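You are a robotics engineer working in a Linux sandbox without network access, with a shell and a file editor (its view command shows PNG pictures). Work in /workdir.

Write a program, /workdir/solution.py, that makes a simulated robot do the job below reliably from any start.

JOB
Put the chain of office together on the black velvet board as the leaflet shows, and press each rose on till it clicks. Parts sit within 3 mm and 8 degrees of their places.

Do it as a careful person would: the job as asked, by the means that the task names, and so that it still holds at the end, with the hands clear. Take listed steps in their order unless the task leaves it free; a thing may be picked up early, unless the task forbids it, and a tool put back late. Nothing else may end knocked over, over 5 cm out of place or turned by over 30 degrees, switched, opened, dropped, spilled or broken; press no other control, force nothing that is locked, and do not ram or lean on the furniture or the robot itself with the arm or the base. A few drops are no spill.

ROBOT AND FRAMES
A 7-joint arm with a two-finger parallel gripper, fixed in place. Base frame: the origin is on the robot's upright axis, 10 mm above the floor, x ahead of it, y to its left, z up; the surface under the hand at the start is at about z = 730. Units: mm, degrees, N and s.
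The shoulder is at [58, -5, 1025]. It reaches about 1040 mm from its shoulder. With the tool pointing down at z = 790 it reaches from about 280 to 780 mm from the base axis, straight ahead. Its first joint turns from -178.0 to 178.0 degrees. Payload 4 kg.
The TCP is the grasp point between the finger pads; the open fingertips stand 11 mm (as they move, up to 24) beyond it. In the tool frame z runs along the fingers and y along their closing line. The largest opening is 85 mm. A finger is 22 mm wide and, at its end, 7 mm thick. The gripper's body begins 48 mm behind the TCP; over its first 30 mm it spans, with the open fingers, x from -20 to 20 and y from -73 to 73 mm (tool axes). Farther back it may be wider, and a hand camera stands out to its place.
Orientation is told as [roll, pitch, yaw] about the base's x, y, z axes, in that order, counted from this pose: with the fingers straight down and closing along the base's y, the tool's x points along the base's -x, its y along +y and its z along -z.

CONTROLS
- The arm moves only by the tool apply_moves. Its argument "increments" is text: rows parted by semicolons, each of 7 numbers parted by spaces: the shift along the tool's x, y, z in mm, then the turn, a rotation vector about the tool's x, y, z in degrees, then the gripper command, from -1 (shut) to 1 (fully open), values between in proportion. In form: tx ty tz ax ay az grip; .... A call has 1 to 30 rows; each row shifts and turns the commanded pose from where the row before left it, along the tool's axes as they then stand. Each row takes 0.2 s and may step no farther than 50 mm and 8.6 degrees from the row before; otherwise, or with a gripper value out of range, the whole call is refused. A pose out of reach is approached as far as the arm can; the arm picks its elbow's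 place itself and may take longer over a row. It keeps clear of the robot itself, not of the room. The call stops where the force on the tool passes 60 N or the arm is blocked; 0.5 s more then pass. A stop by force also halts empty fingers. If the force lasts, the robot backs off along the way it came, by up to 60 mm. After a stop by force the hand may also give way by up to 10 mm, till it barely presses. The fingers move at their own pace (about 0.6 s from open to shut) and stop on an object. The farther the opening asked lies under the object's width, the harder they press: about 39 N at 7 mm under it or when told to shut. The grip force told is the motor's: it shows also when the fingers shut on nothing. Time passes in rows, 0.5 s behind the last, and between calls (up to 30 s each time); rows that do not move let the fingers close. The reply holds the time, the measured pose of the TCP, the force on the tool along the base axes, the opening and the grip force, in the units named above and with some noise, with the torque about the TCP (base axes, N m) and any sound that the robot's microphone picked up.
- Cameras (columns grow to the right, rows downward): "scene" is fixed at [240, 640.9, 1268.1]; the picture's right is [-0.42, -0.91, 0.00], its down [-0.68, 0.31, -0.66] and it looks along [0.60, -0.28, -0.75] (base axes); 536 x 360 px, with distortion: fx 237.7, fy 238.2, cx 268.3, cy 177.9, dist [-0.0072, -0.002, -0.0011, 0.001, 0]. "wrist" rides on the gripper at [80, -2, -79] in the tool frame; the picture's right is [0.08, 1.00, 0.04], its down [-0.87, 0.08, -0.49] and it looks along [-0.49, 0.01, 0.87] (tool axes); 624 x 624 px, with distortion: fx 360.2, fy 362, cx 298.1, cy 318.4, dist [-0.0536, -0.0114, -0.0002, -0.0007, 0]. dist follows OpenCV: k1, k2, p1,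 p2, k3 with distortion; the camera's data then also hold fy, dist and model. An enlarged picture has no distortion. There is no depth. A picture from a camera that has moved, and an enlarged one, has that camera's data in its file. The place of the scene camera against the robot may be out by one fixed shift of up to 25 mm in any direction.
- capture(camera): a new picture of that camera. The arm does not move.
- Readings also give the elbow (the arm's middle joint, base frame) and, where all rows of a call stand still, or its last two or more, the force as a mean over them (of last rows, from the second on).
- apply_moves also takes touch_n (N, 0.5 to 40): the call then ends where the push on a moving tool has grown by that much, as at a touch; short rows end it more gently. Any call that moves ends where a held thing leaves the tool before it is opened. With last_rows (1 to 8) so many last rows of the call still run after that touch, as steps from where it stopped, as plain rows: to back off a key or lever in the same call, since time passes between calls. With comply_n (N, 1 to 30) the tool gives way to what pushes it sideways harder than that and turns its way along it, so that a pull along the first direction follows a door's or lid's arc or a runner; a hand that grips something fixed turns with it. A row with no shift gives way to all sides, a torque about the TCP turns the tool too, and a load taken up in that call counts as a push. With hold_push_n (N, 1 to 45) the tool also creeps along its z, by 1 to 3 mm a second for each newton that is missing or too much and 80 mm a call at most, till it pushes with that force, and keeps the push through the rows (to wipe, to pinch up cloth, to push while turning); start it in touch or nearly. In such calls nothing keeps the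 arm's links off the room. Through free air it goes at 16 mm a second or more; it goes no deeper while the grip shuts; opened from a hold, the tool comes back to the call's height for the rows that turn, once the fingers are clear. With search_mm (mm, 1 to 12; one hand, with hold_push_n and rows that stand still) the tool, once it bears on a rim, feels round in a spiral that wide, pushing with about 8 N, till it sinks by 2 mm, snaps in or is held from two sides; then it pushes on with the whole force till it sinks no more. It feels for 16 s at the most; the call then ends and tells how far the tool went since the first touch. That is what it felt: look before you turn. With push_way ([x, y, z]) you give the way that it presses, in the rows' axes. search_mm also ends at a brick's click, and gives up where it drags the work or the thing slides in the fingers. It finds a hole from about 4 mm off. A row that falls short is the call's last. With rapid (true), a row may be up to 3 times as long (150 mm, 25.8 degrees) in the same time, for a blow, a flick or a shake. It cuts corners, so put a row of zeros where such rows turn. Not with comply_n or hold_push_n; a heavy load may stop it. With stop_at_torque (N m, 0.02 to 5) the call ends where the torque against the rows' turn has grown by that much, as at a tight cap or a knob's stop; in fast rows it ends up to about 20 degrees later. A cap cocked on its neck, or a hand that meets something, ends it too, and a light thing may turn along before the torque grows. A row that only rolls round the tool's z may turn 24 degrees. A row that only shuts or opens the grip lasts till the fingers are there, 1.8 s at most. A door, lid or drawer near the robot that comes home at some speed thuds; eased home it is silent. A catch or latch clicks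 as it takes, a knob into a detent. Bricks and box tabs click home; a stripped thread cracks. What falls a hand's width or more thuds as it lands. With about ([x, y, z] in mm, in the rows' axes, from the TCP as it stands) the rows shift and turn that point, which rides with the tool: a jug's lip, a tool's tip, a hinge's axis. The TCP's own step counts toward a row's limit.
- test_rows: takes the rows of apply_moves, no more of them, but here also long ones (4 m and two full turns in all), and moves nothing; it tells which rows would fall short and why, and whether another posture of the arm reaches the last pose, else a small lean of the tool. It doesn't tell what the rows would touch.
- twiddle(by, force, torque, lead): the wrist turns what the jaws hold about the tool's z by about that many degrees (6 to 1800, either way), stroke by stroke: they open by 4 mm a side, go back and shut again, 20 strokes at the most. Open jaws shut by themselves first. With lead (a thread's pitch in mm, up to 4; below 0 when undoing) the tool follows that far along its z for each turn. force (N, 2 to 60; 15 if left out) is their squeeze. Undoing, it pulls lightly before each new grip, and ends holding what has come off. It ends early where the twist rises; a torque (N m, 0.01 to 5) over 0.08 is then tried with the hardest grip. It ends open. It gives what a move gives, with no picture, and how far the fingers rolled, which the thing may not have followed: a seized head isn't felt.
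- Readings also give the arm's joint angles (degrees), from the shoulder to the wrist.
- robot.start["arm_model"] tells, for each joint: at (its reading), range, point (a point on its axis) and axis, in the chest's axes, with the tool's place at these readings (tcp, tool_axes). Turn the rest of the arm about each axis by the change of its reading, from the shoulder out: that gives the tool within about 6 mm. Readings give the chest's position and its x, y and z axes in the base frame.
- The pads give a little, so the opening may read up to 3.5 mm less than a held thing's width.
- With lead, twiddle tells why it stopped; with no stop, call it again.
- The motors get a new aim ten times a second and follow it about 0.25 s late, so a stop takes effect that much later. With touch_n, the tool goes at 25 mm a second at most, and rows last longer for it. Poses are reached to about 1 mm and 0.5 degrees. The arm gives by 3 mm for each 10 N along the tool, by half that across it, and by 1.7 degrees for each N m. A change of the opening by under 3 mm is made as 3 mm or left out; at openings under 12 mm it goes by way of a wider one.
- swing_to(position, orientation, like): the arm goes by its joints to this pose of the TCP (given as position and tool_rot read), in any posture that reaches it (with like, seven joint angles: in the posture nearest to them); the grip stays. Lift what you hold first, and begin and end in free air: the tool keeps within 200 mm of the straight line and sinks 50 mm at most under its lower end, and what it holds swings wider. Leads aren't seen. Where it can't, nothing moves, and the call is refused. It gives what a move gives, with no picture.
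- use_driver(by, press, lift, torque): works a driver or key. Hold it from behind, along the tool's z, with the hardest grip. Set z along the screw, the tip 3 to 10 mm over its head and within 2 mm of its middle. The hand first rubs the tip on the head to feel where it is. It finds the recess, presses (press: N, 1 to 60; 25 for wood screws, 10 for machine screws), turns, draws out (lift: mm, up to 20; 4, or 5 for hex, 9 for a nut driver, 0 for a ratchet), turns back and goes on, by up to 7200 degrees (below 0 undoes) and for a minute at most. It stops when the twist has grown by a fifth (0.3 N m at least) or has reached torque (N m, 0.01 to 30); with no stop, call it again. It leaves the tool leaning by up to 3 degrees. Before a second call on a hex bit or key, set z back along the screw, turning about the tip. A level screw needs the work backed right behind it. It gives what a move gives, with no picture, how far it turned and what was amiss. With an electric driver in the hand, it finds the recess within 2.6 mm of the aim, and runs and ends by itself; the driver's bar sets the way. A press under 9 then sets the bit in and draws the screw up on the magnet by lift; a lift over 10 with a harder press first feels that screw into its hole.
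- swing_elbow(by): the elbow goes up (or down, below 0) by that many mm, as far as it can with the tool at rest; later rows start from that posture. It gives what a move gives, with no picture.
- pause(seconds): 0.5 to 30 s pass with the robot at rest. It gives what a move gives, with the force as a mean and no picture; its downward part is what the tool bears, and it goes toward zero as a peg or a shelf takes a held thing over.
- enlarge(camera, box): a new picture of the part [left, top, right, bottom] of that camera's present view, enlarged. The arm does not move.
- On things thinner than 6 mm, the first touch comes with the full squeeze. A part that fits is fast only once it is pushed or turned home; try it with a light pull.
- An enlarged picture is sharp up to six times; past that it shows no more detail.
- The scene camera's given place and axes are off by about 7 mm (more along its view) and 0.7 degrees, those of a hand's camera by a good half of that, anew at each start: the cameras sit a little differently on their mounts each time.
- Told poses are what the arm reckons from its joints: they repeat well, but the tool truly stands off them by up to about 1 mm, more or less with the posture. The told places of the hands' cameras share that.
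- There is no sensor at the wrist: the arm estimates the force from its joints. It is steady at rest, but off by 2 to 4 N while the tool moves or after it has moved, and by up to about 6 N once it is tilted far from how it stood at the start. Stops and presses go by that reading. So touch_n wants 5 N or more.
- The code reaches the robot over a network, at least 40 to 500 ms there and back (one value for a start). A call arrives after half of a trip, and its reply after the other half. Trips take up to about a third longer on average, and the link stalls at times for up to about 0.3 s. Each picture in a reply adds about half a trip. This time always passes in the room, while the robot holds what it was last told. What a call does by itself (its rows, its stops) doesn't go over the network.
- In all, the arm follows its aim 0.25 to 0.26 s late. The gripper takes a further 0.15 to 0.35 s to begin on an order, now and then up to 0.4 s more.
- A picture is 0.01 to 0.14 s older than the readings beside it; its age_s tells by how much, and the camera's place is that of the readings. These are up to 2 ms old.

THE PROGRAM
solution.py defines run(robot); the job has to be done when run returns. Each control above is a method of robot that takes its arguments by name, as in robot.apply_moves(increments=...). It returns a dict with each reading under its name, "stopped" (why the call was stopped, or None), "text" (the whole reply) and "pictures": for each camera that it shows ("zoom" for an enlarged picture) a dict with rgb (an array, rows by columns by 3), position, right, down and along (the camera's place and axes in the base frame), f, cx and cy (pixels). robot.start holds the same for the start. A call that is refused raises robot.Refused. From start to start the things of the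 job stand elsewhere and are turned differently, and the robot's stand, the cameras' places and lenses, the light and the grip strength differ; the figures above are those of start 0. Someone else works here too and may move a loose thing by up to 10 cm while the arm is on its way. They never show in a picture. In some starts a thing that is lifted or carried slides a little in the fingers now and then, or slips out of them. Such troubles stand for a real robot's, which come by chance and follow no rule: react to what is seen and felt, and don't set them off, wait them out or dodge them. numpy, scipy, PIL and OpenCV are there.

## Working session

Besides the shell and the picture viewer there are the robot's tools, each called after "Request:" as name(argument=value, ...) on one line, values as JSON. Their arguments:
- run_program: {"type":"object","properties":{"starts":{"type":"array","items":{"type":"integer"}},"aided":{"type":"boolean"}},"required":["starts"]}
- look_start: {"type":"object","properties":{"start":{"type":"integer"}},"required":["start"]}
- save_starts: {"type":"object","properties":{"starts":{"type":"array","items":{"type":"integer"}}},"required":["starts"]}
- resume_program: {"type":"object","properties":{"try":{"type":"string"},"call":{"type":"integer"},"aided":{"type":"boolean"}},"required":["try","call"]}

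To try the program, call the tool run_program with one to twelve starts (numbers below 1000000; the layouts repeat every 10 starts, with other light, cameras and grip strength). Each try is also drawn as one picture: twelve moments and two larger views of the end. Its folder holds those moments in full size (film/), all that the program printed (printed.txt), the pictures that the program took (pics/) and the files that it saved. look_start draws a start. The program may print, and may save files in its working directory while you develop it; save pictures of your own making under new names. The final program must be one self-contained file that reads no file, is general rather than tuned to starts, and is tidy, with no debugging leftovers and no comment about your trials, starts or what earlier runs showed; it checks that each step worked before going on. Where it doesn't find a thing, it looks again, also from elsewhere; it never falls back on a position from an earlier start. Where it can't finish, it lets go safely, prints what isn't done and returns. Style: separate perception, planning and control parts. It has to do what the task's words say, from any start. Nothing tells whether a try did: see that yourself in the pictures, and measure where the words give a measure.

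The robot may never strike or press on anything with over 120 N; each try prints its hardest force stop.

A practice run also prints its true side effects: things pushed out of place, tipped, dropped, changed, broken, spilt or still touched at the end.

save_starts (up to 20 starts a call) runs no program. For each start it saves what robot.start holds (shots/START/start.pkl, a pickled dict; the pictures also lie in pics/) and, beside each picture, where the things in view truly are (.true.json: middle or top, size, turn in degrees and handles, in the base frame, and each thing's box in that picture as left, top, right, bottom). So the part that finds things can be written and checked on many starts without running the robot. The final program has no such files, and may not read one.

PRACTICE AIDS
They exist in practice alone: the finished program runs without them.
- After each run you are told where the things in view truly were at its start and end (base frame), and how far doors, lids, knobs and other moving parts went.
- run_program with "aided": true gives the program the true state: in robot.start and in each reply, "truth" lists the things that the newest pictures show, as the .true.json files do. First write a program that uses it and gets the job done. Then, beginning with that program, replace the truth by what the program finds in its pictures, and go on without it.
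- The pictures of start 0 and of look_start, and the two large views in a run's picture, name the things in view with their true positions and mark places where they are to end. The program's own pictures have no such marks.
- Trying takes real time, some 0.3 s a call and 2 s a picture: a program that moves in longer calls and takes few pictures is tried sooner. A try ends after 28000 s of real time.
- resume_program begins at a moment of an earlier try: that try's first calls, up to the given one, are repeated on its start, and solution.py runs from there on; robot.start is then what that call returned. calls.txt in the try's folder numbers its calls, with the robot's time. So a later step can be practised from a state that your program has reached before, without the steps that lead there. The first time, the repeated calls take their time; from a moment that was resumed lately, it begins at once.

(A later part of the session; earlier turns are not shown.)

```bash
cd /workdir && cat src/d_mapping.py src/e_planning.py
```

```text
def calibrate(sightings, board_height=None):
    """Reconcile (view, pose, scale) sightings of the board, and its height as felt.

    Gives the camera's error on its mount, the board's pose and its scale.
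    """
    marks, samples = marked_board_edges()[:, :3], []
    for view, pose, scale in sightings:
        points = marks[view.sees(apply(pose, scale * marks))]
        samples.append((view.told, points, apply(inverse(view.pose) @ pose, scale * points)))

    def unpack(values):
        return nudged(np.eye(4), values[:6]), frame(values[6:9], values[9]), values[10]

    def misses(values):
        error, board, size = unpack(values)
        rows = [values[:6] / (4, 4, 4, 0.5, 0.5, 0.5), [(size - scale) / 0.05]]
        if board_height is not None:
            rows.append([(board[2, 3] - board_height) / 0.1])
        for told, points, seen in samples:
            local = apply(inverse(told @ error) @ board, size * points)
            across = local[:, :2] - seen[:, :2] * local[:, 2:] / seen[:, 2:]
            rows.append(across.ravel() / (0.2 * np.sqrt(len(points))))
        return np.concatenate(rows)

    guess = [*np.zeros(6), *pose[:3, 3], yaw_of(pose), scale]
    return unpack(least_squares(misses, guess, x_scale="jac").x)


def find_leaflet(view, table):
    """The leaflet's foot behind the board: a pose with y to its back, and its half length."""
    cell = 2.0
    grid = plane_grid(450, 150, cell) + (0, 230, 0)
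    points = apply(table, grid)
    seen = view.sees(points)
    paleness = np.sqrt(view.sample(view.rgb, points, 0.8)[..., 1])
    page = seen & (paleness > np.percentile(paleness[seen], (35, 93)).mean())
    page = cv2.morphologyEx(page.astype(np.uint8), cv2.MORPH_CLOSE, np.ones((3, 3)))
    page = ndimage.binary_fill_holes(page).astype(np.uint8)
    page = cv2.morphologyEx(page, cv2.MORPH_OPEN, np.ones((5, 5)))
    outlines = cv2.findContours(page, cv2.RETR_EXTERNAL, cv2.CHAIN_APPROX_NONE)[0]
    if not outlines:
        return None
    columns, rows = max(outlines, key=cv2.contourArea)[:, 0].T
    rim = grid[rows, columns][rows < len(grid) - 1]

    def foot_at(turn):
        local = apply(frame(yaw=-turn), rim)
        return local[np.abs(local[:, 1] - np.sort(local[:, 1])[:100].max()) < 2.5]

    turn = max(np.arange(-35, 35, 0.5), key=lambda turn: len(foot_at(turn)))
    foot = foot_at(turn)
    if len(foot) * cell < 250:
        return None
    middle = (foot.min(0) + foot.max(0)) / 2
    return table @ frame(yaw=turn) @ frame(middle), np.ptp(foot[:, 0]) / 2


def map_table(views, table):
    """The cloth's rectangle as a pose and half sizes, and circles round bulky things on it."""
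    cell = 4.0
    grid = plane_grid(900, 600, cell)
    points = apply(table, grid)
    x, y = np.abs(grid[..., 0]), np.abs(grid[..., 1])
    beside_board = (x > 240) & (x < 400) & (y < 100)
    cloth = np.zeros(x.shape, np.uint8)
    for view in views:
        seen = view.sees(points)
        if (seen & beside_board).sum() < 200:
            continue
        colour = np.log(view.sample(view.rgb, points, 1.2) + 10)
        change = colour - np.median(colour[seen & beside_board], axis=0)
        shade = change.mean(-1)
        tint = np.linalg.norm(change - shade[..., None], axis=-1)
        cloth |= seen & (tint < 0.11) & (shade > -0.8) & (shade < 0.45)
    cloth = cv2.morphologyEx(cloth, cv2.MORPH_OPEN, np.ones((3, 3)))
    _, labels = cv2.connectedComponents(cloth)
    cloth = np.isin(labels, labels[beside_board & (labels > 0)])
    centre, size, turn = cv2.minAreaRect(grid[cloth][:, :2].astype(np.float32))
    half = np.array(size if abs(wrapped(turn, 180)) < 45 else size[::-1]) / 2
    outline = frame((*centre, 0), wrapped(turn, 90))

    inside = (np.abs(apply(inverse(outline), grid)[..., :2]) < half - 8).all(-1)
    other = cv2.morphologyEx((inside & ~cloth).astype(np.uint8), cv2.MORPH_OPEN,
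                             cv2.getStructuringElement(cv2.MORPH_ELLIPSE, (11, 11)))
    circles = []
    for blob in cv2.findContours(other, cv2.RETR_EXTERNAL, cv2.CHAIN_APPROX_NONE)[0]:
        spots = points[blob[:, 0, 1], blob[:, 0, 0], :2].astype(np.float32)
        middle, radius = cv2.minEnclosingCircle(spots)
        if radius < 110:
            circles.append((*middle, radius))
    return table @ outline, half, circles


BULKY_HEIGHT = 60.0     # allowed for other things that stand on the table


class Site:
    """What is known of the table and of everything on it."""

    def __init__(self, board, scale):
        self.set_board(board, scale)
        self.parts = []
        self.bulky = np.zeros((0, 4))
        # Until they are seen, the leaflet counts as wide and close and the table as large.
        self.leaflet = self.table @ frame((0, BOARD_BACK * scale + 10, 0))
        self.leaflet_half = 250.0
        self.outline, self.outline_half = self.table, np.array([900.0, 600.0])

    def set_board(self, board, scale):
        self.board, self.scale, self.shapes = board, scale, make_shapes(scale)
        self.table = raised(board, -BOARD_THICKNESS * scale)
        places = ([("pendant" if i == 2 else "plate", nest_frame(i, scale)) for i in range(5)]
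                  + [("link", link_frame(i, scale)) for i in range(4)])
        self.chain = np.vstack([Part(self.shapes[name], board @ place).cylinders()
                                for name, place in places])

    def set_table(self, outline, half, circles):
        self.outline, self.outline_half = outline, half
        self.parts = [part for part in self.parts if self.on_table(part.pose[:3, 3])]
        top = self.table[2, 3]
        self.bulky = np.reshape([(x, y, radius, top + BULKY_HEIGHT) for x, y, radius in circles
                                 if radius > 40 and self.elbowroom(np.array([[x, y, top]])) > 10],
                                (-1, 4))

    def loose(self, kind):
        return [part for part in self.parts if part.kind == kind and not part.step]

    def uncovered(self):
        """The fitted parts on which no other one is fitted."""
        fitted = [part for part in self.parts if part.step]
        return [part for part in fitted
                if not any(other.pose[2, 3] > part.pose[2, 3] + 2
                           and gap(other.pose, part.pose) < 50 * self.scale for other in fitted)]

    def chain_distance(self, points):
        """Least level distance of the points from where the chain goes."""
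        return cylinder_distance(points * (1, 1, 0), self.chain)

    def in_the_way(self):
        """The loose parts that lie where the chain goes, the uppermost first."""
        parts = [part for part in self.parts
                 if not part.step and self.chain_distance(part.points()) < 10]
        return sorted(parts, key=lambda part: -part.pose[2, 3])

    def is_new(self, part):
        """Whether a sighting lies where a part can, and isn't one of the known parts."""
        spot = part.pose[:3, 3]
        alike = ("plate", "pendant") if part.shape.name == "plate" else (part.shape.name,)
        return (self.on_table(spot) and self.leaflet_distance(spot) > -10
                and not any(other.shape.name in alike and gap(other.pose, part.pose) < 15
                            for other in self.parts))

    def note_parts(self, view, centre, reach):
        """Bring the loose parts within reach of the point centre up to date with the picture."""
        middle = (*centre[:2], (self.table[2, 3] + self.board[2, 3]) / 2)
        found = distinct(detect_parts(view, self.shapes, middle, reach, self.ground))

        def outdated(part):
            shown = view.sees(part.points()).all() and gap(part.pose, frame(centre)) < reach
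            return not part.step and (shown or any(part.overlaps(other) for other in found))

        doubted = [part for part in self.parts if outdated(part)]
        confirmed = [part for part in doubted
                     if locate(view, part.shape, part.pose, 5, 6).score > FOUND + 0.1]
        self.parts = [part for part in self.parts if part not in doubted]
        self.parts += [part for part in distinct(found + confirmed) if self.is_new(part)]

    def note_leaning_part(self, view, centre, kind):
        found = detect_leaning(view, self.shapes[kind.split()[-1]], centre, 90)
        self.parts += distinct([p for p in found if p.kind == kind and self.is_new(p)])[:1]

    def resting(self, pose):
        """A part's pose made level, and put on the ground if it lies about there."""
        ground = self.ground(pose[:3, 3])
        flat = abs(pose[2, 3] - ground[2]) < 2.5 and tilt_of(pose) < 3
        return frame(ground if flat else pose[:3, 3], yaw_of(pose))

    def board_distance(self, points):
        """How far the points are from the board with its frame; below 0 within it."""
        x, y, z = np.moveaxis(apply(inverse(self.board), points) / self.scale, -1, 0)
        sideways = np.maximum.reduce([np.abs(x) - BOARD_HALF, BOARD_FRONT - y, y - BOARD_BACK])
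        return self.scale * np.maximum(sideways - BOARD_FRAME, z)

    def on_board(self, point):
        return self.board_distance([point[0], point[1], self.table[2, 3]]) < 0

    def ground(self, point):
        """The point of the board or the table that lies under this one."""
        return np.array([*point[:2], (self.board if self.on_board(point) else self.table)[2, 3]])

    def on_table(self, point):
        return (np.abs(apply(inverse(self.outline), point)[:2]) < self.outline_half).all()

    def leaflet_distance(self, points):
        x, y, z = np.moveaxis(apply(inverse(self.leaflet), points), -1, 0)
        half = self.leaflet_half
        return np.maximum.reduce([0.45 * z - 0.89 * y, np.abs(x) - half, y - half, z - 1.3 * half])

    def headroom(self, points):
        """Least distance of the points from the leaflet, bulky things and the room around."""
        x, y, _ = apply(inverse(self.outline), points).T
        room = 70 + min(self.outline_half[0] - np.abs(x).max(), self.outline_half[1] - y.max())
        return min(room, self.leaflet_distance(points).min(), cylinder_distance(points, self.bulky))

    def elbowroom(self, points, part=None):
        """Least distance of the points from all parts but this one."""
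        others = [other.cylinders() for other in self.parts if other is not part]
        return cylinder_distance(points, np.vstack([np.zeros((0, 4))] + others))


def cylinder_distance(points, cylinders):
    """Least distance of the points from upright cylinders, given as x, y, radius and top."""
    aside = np.linalg.norm(points[:, None, :2] - cylinders[:, :2], axis=-1) - cylinders[:, 2]
    return np.maximum(aside, points[:, None, 2] - cylinders[:, 3]).min(initial=1e3)


# =============================================================================
# Planning
# =============================================================================

LEANS = (0, 5, -5, 10, -10, 15, -15, 20, -20, 25, -25, 30, -30, 35, 40, 45, 50, 55, 60)
MOST_LEAN = {"pendant": 15, "plate": 15, "link": 15, "rose": 10}   # while fitting a part
CARRY_GAP = 9.0         # between a carried part and the highest of the others
FINGER_GAP = 5.5        # on each side of a part, before it is gripped
RELEASE_GAP = 3.0       # and after it is let go
FULLY_OPEN = 85.0
RESTING_PLACES = ((130, -48), (95, -58), (155, -78), (155, -15), (80, -80))     # on the board


@dataclass(frozen=True, eq=False)
class Step:
    kind: str            # of the part that it takes
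    place: str
    seat: str            # the shape that shows exactly where the part goes
    pose: np.ndarray
    depth: float         # how far the part sinks into or over its seat

    @property
    def shape(self):
        return self.kind.split()[-1]

    def __str__(self):
        return f"{self.kind} {self.place}"


def leaflet_steps(site):
    """The leaflet's steps in their order. Nests are counted from the left."""
    def plate(kind, i):
        return Step(kind, f"in nest {i + 1}", "nest", site.board @ nest_frame(i, site.scale),
                    NEST_TOP * site.scale)

    def link(i):
        return Step("link", f"between plates {i + 1} and {i + 2}", "pegs",
                    site.board @ link_frame(i, site.scale), (PEG_TOP - PLATE_TOP) * site.scale)

    def rose(colour, i):
        return Step(f"{colour} rose", f"on plate {i + 1}", "post",
                    site.board @ rose_frame(i, site.scale), (POST_TOP - ROSE_SEAT) * site.scale)

    return ([plate("pendant", 2)] + [plate("plate", i) for i in (0, 1, 3, 4)]
            + [link(i) for i in range(4)]
            + [rose("red", i) for i in (0, 2, 4)] + [rose("white", i) for i in (1, 3)])


def shortfall(value, wanted):
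    return max(0.0, wanted - value)


class Kinematics:
    """Relates tool poses to joint angles; of the arm's postures it picks that with the elbow up."""

    def __init__(self, start, tool):
        model, chest = start["arm_model"], np.array(start["chest axes"])
        points = np.array(model["point"] + [model["tcp"]]) @ chest + start["chest position"]
        self.joints = list(zip(points, np.array(model["axis"]) @ chest, model["at"]))
        self.start_tool = tool
        self.shoulder = np.array([*points[0, :2], points[1, 2]])
        self.upper_arm, self.forearm, self.hand = np.linalg.norm(np.diff(points[1::2], axis=0),
                                                                 axis=1)
        self.limits = np.array(model["range"])

    def tool_pose(self, angles):
        pose = np.eye(4)
        for (point, axis, start), angle in zip(self.joints, angles):
            turn = np.array([0, 0, 0, *axis]) * (angle - start)
            pose = pose @ nudged(frame(point), turn) @ frame(-point)
        return pose @ self.start_tool

    def azimuth(self, point):
        x, y = point[:2] - self.shoulder[:2]
        return np.degrees(np.arctan2(y, x))

    def twist(self, pose):
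        """How far the hand's camera side is turned from straight outward."""
        return wrapped(yaw_of(pose[:, 1:]) + 90 - self.azimuth(pose[:3, 3]))

    def posture(self, pose):
        """The seven joint angles for a tool pose; out of reach, the elbow is straight."""
        def angle(first, second, axis):
            return np.arctan2(np.cross(first, second) @ axis, first @ second)

        fingers = pose[:3, 2]
        wrist = pose[:3, 3] - self.hand * fingers - self.shoulder
        bend = np.arccos(np.clip((wrist @ wrist - self.upper_arm ** 2 - self.forearm ** 2)
                                 / (2 * self.upper_arm * self.forearm), -1, 1))
        swing = np.arctan2(wrist[1], wrist[0])
        nod = (np.arctan2(np.hypot(*wrist[:2]), wrist[2])
               - np.arctan2(self.forearm * np.sin(bend),
                            self.upper_arm + self.forearm * np.cos(bend)))
        _, elbow_axis, forearm = Rotation.from_euler("yz", [nod + bend, swing]).as_matrix().T
        wrist_axis = np.cross(forearm, fingers) + 1e-6 * elbow_axis
        wrist_axis *= np.sign(wrist_axis @ elbow_axis) / np.linalg.norm(wrist_axis)
        return np.degrees([swing, nod, 0, bend, angle(elbow_axis, wrist_axis, -forearm),
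                           angle(forearm, fingers, wrist_axis),
                           angle(np.cross(fingers, wrist_axis), pose[:3, 0], -fingers)])

    def strain(self, pose):
        """A cost for coming near the joints' limits; infinite out of reach."""
        angles = self.posture(pose)
        spare = np.minimum(angles - self.limits[:, 0], self.limits[:, 1] - angles)
        spare[6] = min(spare[6], self.limits[6, 1] - abs(self.twist(pose)))
        if spare.min() < 1 or spare[6] < 8 or angles[3] < 10:
            return np.inf
        return (shortfall(angles[3], 35) + 2 * shortfall(spare[:6].min(), 5)
                + 0.4 * shortfall(spare[6], 45))


@functools.lru_cache(maxsize=None)
def hand_points(opening):
    """Points all over the hand and the wrist, in the tool frame."""
    points = []
    for low, high in finger_boxes(opening) + CAMERA_BOXES + [WRIST_BOX]:
        spacing = 7.5 if high[2] > 0 else 30
        axes = [np.linspace(a, b, int(np.ceil((b - a) / spacing)) + 1) for a, b in zip(low, high)]
        points += itertools.product(*axes)
    return np.array(points)


def hold_frame(grip, side, lean):
    """The tool's pose in the frame of a part that it holds."""
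    tool = hand_frame((0, 0, 0), grip.across + side, lean)
    tip = fingertip_reach(grip.width)
    # A leaning pad meets the part with its lower corner.
    contact = apply(tool, (-11 * np.clip(lean / 40, -1, 1), 0, tip))
    lowest = apply(tool, (-11 * np.sign(lean), 0, tip))[2]
    tool[:3, 3] = -contact[0], grip.centre_y - contact[1], grip.tip_height - lowest
    return tool


@dataclass
class Transfer:
    """How to take a part and where to put it: on its seat, or down for a better grip."""
    cost: float
    part: Part = None
    grip: Grip = None
    hold: np.ndarray = None
    goal: np.ndarray = None
    final: bool = False


class Planner:
    def __init__(self, kinematics, site):
        self.kinematics, self.site = kinematics, site
        self.failed_grasps = []     # tool poses

    @property
    def carry_level(self):
        return self.site.board[2, 3] + (ROSE_SEAT + ROSE_TOP) * self.site.scale + CARRY_GAP

    def aloft(self, pose):
        """A part's pose raised to the height at which it is carried."""
        return raised(pose, self.carry_level - pose[2, 3])

    def beside(self, tool, step, distance=55.0):
        """The tool moved off the step's seat so that the camera sees it, to the front if it can."""
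        options = [frame(distance * direction(yaw_of(tool) + turn)) @ tool
                   for turn in range(125, 240, 22)]
        return min(options, key=lambda option: min(self.pose_cost(option, 50), 1e3)
                   + apply(inverse(step.pose), option[:3, 3])[1] / 5)

    def pose_cost(self, tool, opening):
        """A cost for strained joints and for coming near anything tall."""
        cost = self.kinematics.strain(tool)
        if cost == np.inf:
            return cost
        room = self.site.headroom(apply(tool, hand_points(round(opening))))
        return cost + 0.8 * shortfall(room, 30) + 10 * shortfall(room, 10) if room > 0 else np.inf

    def hold_cost(self, part, pose, hold, opening):
        """A cost for taking up or putting down the part at this pose."""
        tool = pose @ hold
        cost = max(self.pose_cost(tool, opening), self.kinematics.strain(self.aloft(pose) @ hold))
        if cost == np.inf:
            return cost
        points = apply(tool, hand_points(round(opening)))
        points = points[points[:, 2] < pose[2, 3] + 45]
        room = self.site.elbowroom(points, part)
        if not self.site.on_board(pose[:3, 3]):
            room = min(room, self.site.board_distance(points).min())
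        failures = sum(gap(tool, other) < 8 and abs(tool[:3, 1] @ other[:3, 1]) > 0.97
                       for other in self.failed_grasps)
        return cost + 2 * shortfall(room, 5) + 25 * shortfall(room, 1.5) + 60 * failures

    def holds(self, part, exact):
        """Ways to take the part, or those to fit it with, as (cost, grip, hold), cheapest first."""
        ways = []
        for grip, side, lean in itertools.product(part.shape.grips, (90, -90), LEANS):
            if exact and (grip.rough or abs(lean) > MOST_LEAN[part.shape.name]):
                continue
            hold = hold_frame(grip, side, lean)
            cost = self.hold_cost(part, levelled(part.pose), hold, grip.width + 2 * FINGER_GAP)
            if cost < np.inf:
                ways.append((cost + grip.cost + abs(lean), grip, hold))
        return sorted(ways, key=lambda way: way[0])

    def direct_transfer(self, part, holds, step):
        best = Transfer(np.inf)
        for cost, grip, hold in holds:
            if cost >= best.cost:
                break
            for turn in np.arange(0, 360, part.shape.period):
                goal = step.pose @ frame(yaw=turn)
                total = cost + self.hold_cost(part, goal, hold, grip.width + 2 * RELEASE_GAP)
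                if total < best.cost:
                    best = Transfer(total, part, grip, hold, goal, True)
        return best

    def resting_poses(self, part):
        """Poses on the bare front of the board where the part can be gripped anew."""
        site, poses = self.site, []
        rim = part.shape.edges[::2, :3] * (1, 1, 0)
        middle = frame((0, -(rim[:, 1].min() + rim[:, 1].max()) / 2, 0))
        for x, y in RESTING_PLACES:
            for side, turn in itertools.product((-1, 1), range(0, 360, 20)):
                pose = site.board @ frame(site.scale * np.array([side * x, y, 0]), turn) @ middle
                points = apply(pose, rim)
                if (min(site.elbowroom(points, part), site.chain_distance(points)) > 16
                        and site.board_distance(points - (0, 0, 20)).max() < -7):
                    poses.append(pose)
            if len(poses) > 40:
                break
        return poses

    def nearest_rest(self, part, hold, tool):
        """The resting pose that the tool gets to most easily with the part in it."""
        return min(self.resting_poses(part), default=levelled(tool @ inverse(hold)),
                   key=lambda pose: 5 * self.pose_cost(pose @ hold, 50)
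                   + np.linalg.norm(step_between(tool, pose @ hold)))

    def staged_transfer(self, part, step):
        """The best way to put the part where a direct transfer can take it on."""
        options = []
        poses = list(self.resting_poses(part))
        for (cost, grip, hold), pose in itertools.product(self.holds(part, False)[:3], poses):
            turn = self.kinematics.twist(pose @ hold) - self.kinematics.twist(part.pose @ hold)
            cost += self.hold_cost(part, pose, hold, grip.width + 2 * RELEASE_GAP)
            cost += 50 + gap(pose, part.pose) / 100 + abs(turn) / 30
            if cost < np.inf:
                options.append(Transfer(cost, part, grip, hold, pose))
        best = Transfer(np.inf)
        for option in sorted(options, key=lambda option: option.cost):
            if option.cost + 10 >= best.cost:
                break
            onward = self.onward_cost(part, option.goal, step)
            if option.cost + onward < best.cost:
                best = replace(option, cost=option.cost + onward)
        return best

    def onward_cost(self, part, pose, step):
        ways = []
        for grip, side, lean in itertools.product(part.shape.grips, (90, -90), (0, 10, -10)):
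            if not grip.rough:
                hold = hold_frame(grip, side, lean)
                cost = self.kinematics.strain(pose @ hold) + grip.cost + abs(lean)
                ways.append((cost, grip, hold))
        return self.direct_transfer(part, sorted(ways, key=lambda way: way[0]), step).cost

    def transfer(self, parts, step):
        """The best next transfer of one of the parts toward the step's seat, or None."""
        options = [self.direct_transfer(part, self.holds(part, True), step) for part in parts
                   if tilt_of(part.pose) < 5 and part not in self.site.in_the_way()]
        if all(option.cost > 55 for option in options):
            options += [self.staged_transfer(part, step) for part in parts]
        # Parts that rest on the board go first, so that there is always room for another.
        return min((option for option in options if option.cost < np.inf), default=None,
                   key=lambda option: option.cost - 30 * self.site.on_board(option.part.pose[:3, 3]))

    def viewpoint(self, camera, point, distance, twist=0.0, lean=15.0):
        """A tool pose, about as asked, from which the camera sees the point past the fingers."""
        aim = camera + distance * np.array([-0.22, 0, 0.975])
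        options = []
        for turn, tilt in itertools.product((0, 20, -20, 45, -45, 90, -90), range(-15, 60, 5)):
            tool = hand_frame(point, self.kinematics.azimuth(point) + twist + turn, tilt)
            tool = tool @ frame(-aim)
            if tool[2, 3] > self.carry_level + 30:
                cost = 3 * self.pose_cost(tool, FULLY_OPEN) + abs(tilt - lean) + abs(turn) / 2
                options.append((cost, tool))
        cost, tool = min(options, key=lambda option: option[0])
        return tool if cost < np.inf else None

    def sweep(self, start, end):
        """Poses on the line from start to end, turning the way that the last joint can go."""
        arm = self.kinematics
        turn = wrapped(arm.azimuth(end[:3, 3]) - arm.azimuth(start[:3, 3]))
        spin = np.array([0, 0, 0, 0, 0, turn + arm.twist(end) - arm.twist(start)])
        rest = step_between(start, nudged(end, -spin))
        count = max(np.linalg.norm(rest[:3]) / 32, (abs(spin[5]) + np.linalg.norm(rest[3:])) / 8)
        shares = np.linspace(0, 1, int(count) + 2)[1:]
        return [nudged(nudged(start, share * rest), share * spin) for share in shares]

    def route(self, start, end, opening, load):
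        """Poses from start to end that keep the hand and its load (tool frame) clear."""
        points = np.vstack([hand_points(round(opening)), *load])

        def room(pose):
            return self.site.headroom(apply(pose, points))

        def detours(pose):
            inward = -120 * direction(self.kinematics.azimuth(pose[:3, 3]))
            forward = -max(apply(inverse(self.site.board), pose[:3, 3])[1], 0)
            return [[]] + [[frame(way) @ pose] for way in (inward, forward * self.site.board[:3, 1])]

        wanted = min(30, room(start) - 2, room(end) - 2)
        options = []
        for first, second in itertools.product(detours(start), detours(end)):
            stops = [start, *first, *second, end]
            poses = [pose for a, b in zip(stops, stops[1:]) for pose in self.sweep(a, b)]
            risk = 10 * shortfall(min(map(room, poses)), wanted)
            risk += 40 * any(self.kinematics.strain(pose) == np.inf for pose in poses[:-1])
            if not risk and len(stops) == 2:
                return poses
            options.append((risk + len(poses), poses))
        return min(options, key=lambda option: option[0])[1]
```

```bash
cd /workdir && sed -n 1,420p src/f_control.py
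```

```text
# =============================================================================
# Control
# =============================================================================

WORK_HEIGHT = 745.0     # about where the table is; its true height is measured
TOUCH = 7.0             # a push that counts as contact
CLICKS = ("snap", "click")
GIVE = 0.3              # mm that the arm gives for each N along the tool
PLACE_TOLERANCE, ANGLE_TOLERANCE = 3.0, 8.0


class Setback(Exception):
    """Something went wrong that another attempt may mend."""


class Arm:
    """Moves the tool and keeps the newest reading."""

    def __init__(self, robot):
        self.robot, self.reading = robot, robot.start
        self.opening = FULLY_OPEN
        self.clicks = 0     # heard so far
        self.kinematics = Kinematics(robot.start, self.pose)

    @property
    def pose(self):
        roll, pitch, yaw = self.reading["tool_rot"]
        return frame(self.reading["position"], yaw, pitch, roll) @ FINGERS_DOWN

    @property
    def width(self):
        return self.reading["grip_width"]

    @property
    def holding(self):
        return (self.width > 2.5 and self.reading["grasp_force"] > 10
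                and "left the tool" not in self.reading["text"])

    def send(self, rows, **options):
        """Run rows of shifts and turns; tells whether all of them were carried out."""
        grip = 2 * self.opening / FULLY_OPEN - 1
        for first in range(0, len(rows), 30):
            text = "; ".join(" ".join(f"{value:.3f}" for value in (*row, grip))
                             for row in rows[first:first + 30])
            self.reading = self.robot.apply_moves(increments=text, **options)
            self.clicks += any(sound in str(self.reading.get("heard")) for sound in CLICKS)
            if self.reading["stopped"] or "out of reach" in self.reading["text"]:
                return False
        return True

    def follow(self, poses, **options):
        return self.send([step_between(np.eye(4), inverse(before) @ after)
                          for before, after in zip([self.pose, *poses], poses)], **options)

    def go(self, target, stride=20.0, via=(), **options):
        """Go to the target in straight lines, by stride mm a row at most."""
        poses = [self.pose]
        for stop in (*via, target):
            start, step = poses[-1], step_between(poses[-1], stop)
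            count = max(np.linalg.norm(step[:3]) / stride, np.linalg.norm(step[3:]) / 6)
            poses += [nudged(start, share * step) for share in np.linspace(0, 1, int(count) + 2)[1:]]
        return self.follow(poses[1:], **options)

    def settle(self, target, tolerance):
        """Take out what the tool stands beside the target."""
        for _ in range(2):
            step = step_between(self.pose, target)
            if np.linalg.norm(step * (1, 1, 0.1, 0.4, 0.4, 0.5)) < tolerance:
                return
            self.go(target, 3)

    def lower(self, target, stride, beyond=0.0):
        """Go down to the target, or beyond it, till a touch; tells how far above it the tool is."""
        for _ in range(3):
            before = self.pose[2, 3]
            arrived = self.go(raised(target, -beyond), stride, touch_n=TOUCH)
            left = self.pose[2, 3] - target[2, 3]
            if arrived or left < 1.2 or before - self.pose[2, 3] < 0.5:
                break
        return left

    def push(self, force, **options):
        """Press straight down with this force."""
        self.send(np.zeros((5, 6)), hold_push_n=force, push_way=(-self.pose[2, :3]).tolist(),
                  **options)

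    def ease_off(self):
        self.go(raised(self.pose, GIVE * max(0.0, self.reading["force"][2] - 2)), 6)

    def set_opening(self, opening):
        self.opening = float(np.clip(opening, 0, FULLY_OPEN))
        self.send(np.zeros((1, 6)))

    def swing(self, posture, splits=3):
        """Go to these joint angles, in stages where the tool's way is too bent for one."""
        target = self.kinematics.tool_pose(posture)
        angles = Rotation.from_matrix((target @ FINGERS_DOWN)[:3, :3]).as_euler("xyz", degrees=True)
        try:
            self.reading = self.robot.swing_to(position=target[:3, 3].tolist(),
                                               orientation=angles.tolist(), like=posture.tolist())
        except self.robot.Refused:
            if not splits:
                raise
            self.swing((posture + self.reading["joint angles"]) / 2, splits - 1)
            self.swing(posture, splits - 1)

    def stand_up(self):
        """Bring the upper arm upright: from there the arm can turn round without sinking."""
        posture = np.array(self.reading["joint angles"])
        posture[[1, 3, 4, 5]] = -5, 100, 0, 65
        with contextlib.suppress(self.robot.Refused):
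            self.swing(posture)

    def raise_elbow(self):
        if abs(self.reading["joint angles"][2]) > 40:
            with contextlib.suppress(self.robot.Refused):
                self.reading = self.robot.swing_elbow(by=200)


class Eye:
    """Takes pictures with the hand's camera."""

    def __init__(self, robot, arm):
        self.robot, self.arm = robot, arm
        self.lens = View(robot.start["pictures"]["wrist"])
        self.mount = inverse(arm.pose) @ self.lens.told
        self.mount_error = np.eye(4)

    def tool_at(self, view):
        """The tool's pose when the picture was taken."""
        return view.told @ inverse(self.mount)

    def view_of(self, picture):
        view = View(picture, self.mount_error)
        view.blinds = [(self.tool_at(view), np.array(low), np.array(high))
                       for low, high in finger_boxes(self.arm.width)]
        return view

    def wide(self):
        return self.view_of(self.robot.capture(camera="wrist")["pictures"]["wrist"])

    def has_in_view(self, points):
        """Whether most of the points are in the picture, and near enough to be measured."""
        self.lens.pose = self.arm.pose @ self.mount @ self.mount_error
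        distance = np.linalg.norm(points.mean(0) - self.lens.pose[:3, 3])
        return distance < 240 and self.lens.sees(points).mean() > 0.7

    def close(self, points, margin):
        """An enlarged picture of the points and of margin mm around them."""
        self.lens.pose = self.arm.pose @ self.mount @ self.mount_error
        pixels = np.clip(self.lens.project(points), 0, self.lens.size)
        side = np.ptp(pixels, axis=0).max() + 2 * margin / self.lens.pixel_size(points.mean(0))
        side = int(np.clip(side, self.lens.size.min() / 6, self.lens.size.min()))
        corner = np.clip((pixels.min(0) + pixels.max(0) - side) / 2, 0, self.lens.size - side)
        left, top = corner.astype(int).tolist()
        reply = self.robot.enlarge(camera="wrist", box=[left, top, left + side, top + side])
        return self.view_of(reply["pictures"]["zoom"])


class Pilot:
    """Takes the hand from place to place along planned routes."""

    def __init__(self, arm, eye, planner):
        self.arm, self.eye, self.planner = arm, eye, planner

    def travel(self, target, load=()):
        arm = self.arm
        for _ in range(3):
            route = self.planner.route(arm.pose, target, max(arm.width, arm.opening), load)
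            arrived = arm.follow(route)
            if len(load) and not arm.holding:
                raise Setback("it slipped out of the fingers")
            if arm.reading["stopped"]:
                raise Setback("the arm was stopped on its way")
            arm.raise_elbow()
            if arrived:
                return
        raise Setback("the arm can't get there")

    def look_at(self, point, distance, twist=0.0, lean=15.0):
        tool = self.planner.viewpoint(self.eye.mount[:3, 3], point, distance, twist, lean)
        if tool is None:
            raise Setback("there is no place to look from")
        self.travel(tool)

    def rise(self):
        """Go straight up till the fingers, with what they hold, are clear of the work."""
        height = self.planner.carry_level + fingertip_reach(0) - self.arm.pose[2, 3]
        if height > 2:
            self.arm.go(raised(self.arm.pose, height), 10)

    def withdraw(self):
        """Set down what may be in the fingers, and take the open hand well clear of the work."""
        arm, site = self.arm, self.planner.site
        if arm.holding:
            arm.lower(raised(arm.pose, site.table[2, 3] - arm.pose[2, 3]), 2.5)
            arm.set_opening(arm.width + 2 * RELEASE_GAP)
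        self.rise()
        self.look_at(apply(site.board, (0, -40, 0)), 380)
        arm.set_opening(FULLY_OPEN)


def find_board(robot, arm, eye):
    """Look for the board where the scene camera shows it, else all round; gives pose and scale."""
    seen, _ = detect_board(View(robot.start["pictures"]["scene"]), WORK_HEIGHT)
    hints = [arm.kinematics.azimuth(seen.pose[:3, 3])] if seen.score > 0.6 else []
    arm.stand_up()
    for azimuth in hints + [0, 30, 60, 90, 45, 15, -15, -45, -75]:
        spot = arm.kinematics.shoulder + 400 * direction(azimuth)
        arm.swing(arm.kinematics.posture(hand_frame((*spot[:2], WORK_HEIGHT + 335), azimuth, 25)))
        seen, scale = detect_board(eye.wide(), WORK_HEIGHT)
        if seen.score > 0.7:
            return seen.pose, scale
    raise Setback("the velvet board wasn't found")


class Scout:
    """Keeps the site up to date by looking and feeling."""

    # The views that calibrate the camera: place along the board, distance, twist and lean.
    CALIBRATION_VIEWS = ((0, 450, 0, 25), (0, 300, 0, 5), (0, 260, -100, 20), (110, 170, -90, 0),
                         (-110, 170, -90, 0), (-110, 170, 0, 0), (110, 170, 0, 0),
                         (110, 170, 90, 0), (-110, 170, 90, 0), (0, 260, 100, 20))
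    # Middles of the pieces in which the table is searched, in the board's frame.
    TILES = ((-140, -90), (-420, -60), (-400, 220), (0, 110), (400, 220), (420, -60), (140, -90))

    def __init__(self, pilot):
        self.pilot, self.arm, self.eye, self.site = pilot, pilot.arm, pilot.eye, pilot.planner.site

    def survey(self):
        self.arm.opening = 0.0
        self.look_for_leaflet()
        self.calibrate()
        self.look_for_leaflet()
        views = []
        for x, y in self.TILES:
            self.look_around(apply(self.site.table, (x, y, 0)), 430)
            if abs(x) > BOARD_HALF:
                views.append(self.eye.wide())
        self.site.set_table(*map_table(views, self.site.table))

    def look_for_leaflet(self):
        self.pilot.look_at(apply(self.site.board, (0, 90, 0)), 450, 0, 25)
        leaflet = find_leaflet(self.eye.wide(), self.site.table)
        if leaflet:
            self.site.leaflet, self.site.leaflet_half = leaflet

    def calibrate(self):
        """Measure the board, the things' size and how the camera sits on the hand."""
        site, sightings = self.site, []

        def reconcile(board_height=None):
            self.eye.mount_error, board, scale = calibrate(sightings, board_height)
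            site.set_board(board, scale)

        for x, distance, twist, lean in self.CALIBRATION_VIEWS:
            point = apply(site.board, (x, 30, 0))
            with contextlib.suppress(Setback):
                self.pilot.look_at(point, distance, twist, lean)
                view = self.eye.close(point[None], distance / 2)
                seen = locate(view, site.shapes["marked board"], site.board, 25, 2, UNSCALED, 5)
                if seen.score > FOUND:
                    sightings.append((view, seen.pose, site.scale))
                    reconcile()
        if len(sightings) < 4:
            raise Setback("the board couldn't be measured")
        reconcile(self.feel_height(apply(site.board, (0, -55, 0))))

    def feel_height(self, point):
        """The height at which the shut fingertips meet the surface at the point, or None."""
        arm, tip = self.arm, fingertip_reach(0)
        tool = hand_frame(point + (0, 0, tip), arm.kinematics.azimuth(point))
        self.pilot.travel(raised(tool, 40))
        arm.go(raised(tool, 7), 10)
        heights = []
        while not arm.go(raised(tool, -10), 1, touch_n=TOUCH) and len(heights) < 4:
            heights.append(arm.pose[2, 3] - tip)
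            if len(heights) > 1 and abs(heights[-1] - heights[-2]) < 0.5:
                self.pilot.rise()
                return heights[-1]
        self.pilot.rise()
        return None

    def look_around(self, point, distance, twist=0.0):
        """Look at the point and note the parts that lie around it."""
        self.pilot.look_at(point, distance, twist)
        view = self.eye.close(point[None], 0.56 * distance)
        self.site.note_parts(view, point, 0.65 * distance)
        return view

    def seek(self, kind, looks):
        """Take the looks (point, distance, twist) till one more part of this kind is known."""
        site = self.site
        known = len(site.loose(kind))
        for point, distance, twist in looks:
            with contextlib.suppress(Setback):
                view = self.look_around(point, distance, twist)
                if len(site.loose(kind)) <= known and distance < 300:
                    site.note_leaning_part(view, point, kind)
            if len(site.loose(kind)) > known:
                return

    def find_again(self, part):
        """Look for a part that was moved or dropped, from several sides if need be."""
        self.site.parts.remove(part)
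        point = self.site.ground(part.pose[:3, 3])
        self.seek(part.kind, [(point, 280, 0), (point, 220, 70), (point, 220, -70)])

    def search(self, kind):
        """Search the board and the whole table, nearer and from other sides, for a part."""
        site, looks = self.site, []
        for shift, twist in ((0, 0), (-70, 60), (70, -60)):
            looks += [(apply(site.board, (x + shift / 2, y, 0)), 230, twist)
                      for x in (-150, 0, 150) for y in (-80, 50)]
            looks += [(apply(site.table, (x + shift, y, 0)), 360, twist) for x, y in self.TILES]
        self.seek(kind, looks)

    def sits_right(self, part):
        """Whether the part is seen to sit at its pose, from here or else from another side."""
        most_tilt = ANGLE_TOLERANCE if part.shape.name == "rose" else 2.5
        for twist in (None, 0, 70, -70):
            if twist is not None:
                self.pilot.look_at(part.pose[:3, 3], 190, twist, 0)
            if not self.eye.has_in_view(part.points()):
                continue
            seen = locate_seated(self.eye.close(part.points(), 15), part.shape, part.pose)
            miss = step_between(part.pose, seen.pose)
            if (seen.score > FOUND and np.linalg.norm(miss[:3]) < PLACE_TOLERANCE
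                    and np.hypot(*miss[3:5]) < most_tilt and abs(miss[5]) < ANGLE_TOLERANCE):
                return True
        return False

    def inspect(self, near=None):
        """Check the fitted parts that lie open to view, or those of them near a pose."""
        def along_board(part):
            return apply(inverse(self.site.board), part.pose[:3, 3])[0]

        for part in sorted(self.site.uncovered(), key=along_board):
            if near is None or gap(part.pose, near) < 90:
                part.astray = not self.sits_right(part)
                # A rose that has clicked is fast on its plate; other parts can be fitted anew.
                if part.astray and part.shape.name != "rose":
                    print(f"The {part.step} is out of place.")
                    self.find_again(part)


class Fitter:
    """Carries out the leaflet's steps."""

    ATTEMPTS = 10

    def __init__(self, scout):
        self.scout, self.pilot, self.planner = scout, scout.pilot, scout.pilot.planner
        self.arm, self.eye, self.site = scout.arm, scout.eye, scout.site
        self.steps = leaflet_steps(self.site)
        self.held = None    # the pose of the held part in the tool frame

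    def pending(self):
        done = [part.step for part in self.site.parts]
        return [step for step in self.steps if step not in done]

    def undone(self):
        return self.pending() + [part.step for part in self.site.parts if part.step and part.astray]

    def assemble(self):
        attempts = dict.fromkeys(self.steps, 0)
        last_link = [step for step in self.steps if step.kind == "link"][-1]
        while self.pending():
            step = self.pending()[0]
            attempts[step] += 1
            if attempts[step] > self.ATTEMPTS:
                raise Setback(f"the {step} couldn't be fitted")
            self.attempt(step)
            if step in (last_link, self.steps[-1]) and step not in self.pending():
                self.scout.inspect()
        if self.undone():
            raise Setback("a rose has clicked, but isn't seen in its place")

    def choose(self, step):
        """The next transfer for the step; what lies in the chain's way is moved first."""
        site = self.site
        if len(site.loose(step.kind)) < sum(other.kind == step.kind for other in self.pending()):
            self.scout.search(step.kind)
        parts = site.in_the_way()[:1] or site.loose(step.kind)
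        if not parts:
            raise Setback(f"no {step.kind} was found")
        aim = next(other for other in self.pending() + self.steps if other.kind == parts[0].kind)
        transfer = self.planner.transfer(parts, aim)
        if transfer is None:
            raise Setback(f"no {aim.kind} can be reached")
        return transfer

    def attempt(self, step):
        transfer = self.choose(step)
        try:
            self.take(transfer)
            if transfer.final:
                self.fit(transfer, step)
            else:
                self.put_down(transfer.part, transfer.hold, transfer.goal)
                self.look_at_lying(transfer.part, 15, 50)
        except Setback as setback:
            print(f"Trouble with the {transfer.part.kind}: {setback}.")
            self.free_hand(transfer)
            self.take_stock(transfer, step)

    def look_at_lying(self, part, reach, spread):
        view = self.eye.close(part.points(), reach + 5)
        seen = locate(view, part.shape, part.pose, reach, spread, FREE)
        if seen.score < FOUND:
            raise Setback("it isn't where it was")
        part.pose = part.shape.turned_like(seen.pose, part.pose)

    def look_at_held(self, part, others=()):
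        """Measure how the part sits in the fingers, in a picture that also shows other points."""
        self.check_held()
        part.pose = self.arm.pose @ self.held
        view = self.eye.close(np.vstack([part.points(), *others]), 12)
        tool = self.eye.tool_at(view)
        seen = locate(view, part.shape, tool @ self.held, 8, 16, HELD, 2)
```

```bash
cd /workdir && sed -n 421,900p src/f_control.py; cat dev/faults.py; cat dev/ed.py
```

```text
        if seen.score < FOUND:
            raise Setback("it can't be made out in the fingers")
        self.held = inverse(tool) @ part.shape.turned_like(seen.pose, part.pose)
        return view

    def check_held(self):
        if not self.arm.holding:
            raise Setback("it slipped out of the fingers")

    def take(self, transfer):
        """Look at the part from close by, grip it and lift it."""
        arm, part, grip = self.arm, transfer.part, transfer.grip
        arm.opening = grip.width + 2 * FINGER_GAP
        self.pilot.travel(self.planner.aloft(levelled(part.pose)) @ transfer.hold)
        self.look_at_lying(part, 10, 8)
        grasp = self.site.resting(part.pose) @ transfer.hold
        arm.go(raised(grasp, 14))
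        arm.settle(raised(grasp, 14), 1.5)
        if arm.lower(grasp, 3) < 2.5:
            arm.set_opening(0)
        if not arm.holding or (abs(arm.width - grip.width) > 3.5 and transfer.final):
            self.planner.failed_grasps.append(grasp)
            raise Setback("the fingers didn't get a proper hold")
        self.held = inverse(arm.pose) @ self.site.resting(part.pose)
        arm.go(self.planner.aloft(levelled(part.pose)) @ transfer.hold, 12)
        self.check_held()

    def carry(self, part, tool):
        self.pilot.travel(tool, apply(self.held, part.shape.edges[::4, :3]))

    def let_go(self, part):
        part.pose, self.held = self.arm.pose @ self.held, None
        self.arm.set_opening(self.arm.width + 2 * RELEASE_GAP)
        self.pilot.rise()

    def put_down(self, part, hold, goal):
        """Lay the held part where it can be gripped anew."""
        self.carry(part, self.planner.aloft(goal) @ hold)
        self.arm.go(raised(goal @ hold, 15), 10)
        self.check_held()
        self.arm.lower(goal @ hold, 2.5, 5)
        self.let_go(part)
        part.pose = goal

    def fit(self, transfer, step):
        """Put the held part on its seat and see that it sits there."""
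        arm, part, clicks = self.arm, transfer.part, self.arm.clicks
        goal = self.line_up(transfer, step)
        self.insert(goal @ inverse(self.held), step.depth)
        if step.shape == "rose":
            arm.push(14)
            arm.ease_off()
        self.let_go(part)
        if step.shape == "rose":
            if arm.clicks == clicks:
                self.press_home(part, goal)
            part.step = step
        arm.go(self.planner.beside(raised(arm.pose, 10), step, 25))
        part.pose = goal
        part.astray = not self.scout.sits_right(part)
        if part.astray and not part.step:
            raise Setback("it doesn't sit right")
        part.step = step

    def insert(self, tool, depth):
        """Lower the held part into or over its seat, feeling for it if it meets the rim."""
        arm, clicks = self.arm, self.arm.clicks
        left = arm.lower(tool, 1.5, 5)
        if arm.clicks == clicks:
            self.check_held()
            if 0.6 * depth < left < depth + 3:
                arm.push(8, search_mm=2.5)
                arm.ease_off()
        if arm.clicks == clicks and arm.pose[2, 3] - tool[2, 3] > max(0.7 * depth, 3.2):
            raise Setback("it doesn't go down")

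    def line_up(self, transfer, step):
        """Bring the held part just over its seat; gives the pose in which it is to end."""
        arm, part, seat = self.arm, transfer.part, self.site.shapes[step.seat]
        hover = self.planner.aloft(transfer.goal) @ transfer.hold
        self.carry(part, self.planner.beside(hover, step))
        view = self.look_at_held(part, apply(step.pose, seat.edges[:, :3]))
        view.blinds.append(part.blind())
        seen = locate(view, seat, step.pose, 4, 2)
        if seen.score < FOUND:
            raise Setback("its seat isn't as it should be")
        goal = frame((*seen.pose[:2, 3], step.pose[2, 3]), yaw_of(seen.pose))
        goal = part.shape.turned_like(goal, transfer.goal)
        above = raised(goal, step.depth + 4)
        arm.go(above @ inverse(self.held), 12, via=[self.planner.aloft(goal) @ inverse(self.held)])
        self.look_at_held(part)
        arm.settle(above @ inverse(self.held), 0.6)
        return goal

    def press_home(self, rose, goal):
        """Press on the middle of a rose with the shut fingertips, ever harder, till it clicks."""
        arm, clicks = self.arm, self.arm.clicks
        self.look_at_lying(rose, 6, 0)
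        if gap(rose.pose, goal) > 2.5:
            raise Setback("it isn't on its post")
        height = ROSE_TOP * self.site.scale + fingertip_reach(0)
        tool = arm.pose
        tool[:3, 3] = goal[:3, 3] + (0, 0, height) - fingertip_reach(0) * (tool[:3, 2] + (0, 0, 1))
        arm.go(raised(tool, 16))
        arm.set_opening(0)
        arm.lower(tool, 2, 5)
        for force in (15, 25, 35, 45):
            if arm.clicks == clicks:
                arm.push(force)
        arm.ease_off()
        self.pilot.rise()
        arm.opening = 60.0
        if arm.clicks == clicks:
            raise Setback("it didn't click")

    def free_hand(self, transfer):
        """Lay down what is still held, and lift the hand clear."""
        arm, part = self.arm, transfer.part
        if self.held is not None and arm.holding:
            with contextlib.suppress(Setback):
                self.pilot.rise()
                self.put_down(part, transfer.hold,
                              self.planner.nearest_rest(part, transfer.hold, arm.pose))
        if self.held is not None:
            if arm.holding:
                arm.lower(raised(arm.pose, self.site.table[2, 3] - arm.pose[2, 3]), 2.5)
            part.pose, self.held = arm.pose @ self.held, None
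        arm.set_opening(max(arm.opening, arm.width + 2 * RELEASE_GAP))
        self.pilot.rise()

    def take_stock(self, transfer, step):
        """After a setback, see where the part is and whether the work near it still holds."""
        part, spot = transfer.part, transfer.part.pose
        if transfer.final and step.shape != "rose" and gap(spot, step.pose) < 15:
            part.pose = transfer.goal
            if self.scout.sits_right(part):
                part.step, part.astray = step, False
        if not part.step:
            self.scout.find_again(part)
        self.scout.inspect(spot)


def run(robot):
    arm = Arm(robot)
    eye = Eye(robot, arm)
    pilot = fitter = None
    try:
        site = Site(*find_board(robot, arm, eye))
        pilot = Pilot(arm, eye, Planner(arm.kinematics, site))
        scout = Scout(pilot)
        scout.survey()
        fitter = Fitter(scout)
        fitter.assemble()
        print("The chain is put together, and every rose has clicked.")
    except (Setback, robot.Refused) as trouble:
        undone = ", ".join(map(str, fitter.undone())) if fitter else "the whole chain"
        print(f"Stopped, since {trouble}. Not done: {undone}.")
    if pilot:
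        with contextlib.suppress(Setback, robot.Refused):
            pilot.withdraw()

# ---- practice only: the program itself lets go of parts over the chain, to exercise the recovery ----
_seen = set(); _rng = [None]
_lu = Fitter.line_up
def _lu2(self, transfer, step):
    arm = self.arm
    if _rng[0] is None: _rng[0] = np.random.default_rng(int(abs(arm.robot.start["position"][1]) * 10))
    rng = _rng[0]
    if step not in _seen:
        _seen.add(step)
        if rng.random() < 0.65:
            hover = self.planner.aloft(transfer.goal) @ transfer.hold
            off = rng.uniform(0, 35) * direction(rng.uniform(0, 360))
            tool = nudged(hover, np.array([*off, 0, 0, rng.uniform(-30, 30)]))
            if self.planner.pose_cost(tool, 50) < 100:
                self.carry(transfer.part, tool)
                arm.set_opening(arm.width + 14); arm.send(np.zeros((2, 6)))
                r = arm.robot.capture(camera="wrist")
                T = r.get("truth") or []
                T = T.get("things", T) if isinstance(T, dict) else T
                note("INJECT", step, [(t["name"][:14], t["centre"], t.get("size")) for t in T if "centre" in t and step.shape[:4] in t["name"] and np.hypot(*(np.array(t["centre"][:2]) - tool[:2, 3])) < 70], "board", self.site.board[2, 3])
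                raise Setback("it slipped out of the fingers")
    return _lu(self, transfer, step)
Fitter.line_up = _lu2
_early = [0]
_fit = Fitter.fit
def _fit2(self, transfer, step):
    if step is self.steps[-2] and step in _seen and not _early[0] or step is self.steps[-4] and not _early[0] and step not in _seen:
        _early[0] = 1; _seen.add(step); arm = self.arm
        push = arm.push
        self.insert = lambda tool, depth: arm.go(raised(tool, 3.5), 2)
        def once(force, **k):
            del arm.push, self.insert
        arm.push = once
        note("INJECT early release")
    return _fit(self, transfer, step)
Fitter.fit = _fit2
def sub(path, old, new, count=1):
    path={'A':'src/a_base.py','B':'src/b_shapes.py','V':'src/c_vision.py','M':'src/d_mapping.py','P':'src/e_planning.py','C':'src/f_control.py'}.get(path,path)
    s=open(path).read()
    assert s.count(old)>=1, (path, old)
    open(path,'w').write(s.replace(old,new,count))
def between(path, a, b, new):
    path={'A':'src/a_base.py','B':'src/b_shapes.py','V':'src/c_vision.py','M':'src/d_mapping.py','P':'src/e_planning.py','C':'src/f_control.py'}.get(path,path)
    s=open(path).read(); i=s.index(a); j=s.index(b,i) if b else len(s)
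    open(path,'w').write(s[:i]+new+s[j:])
```

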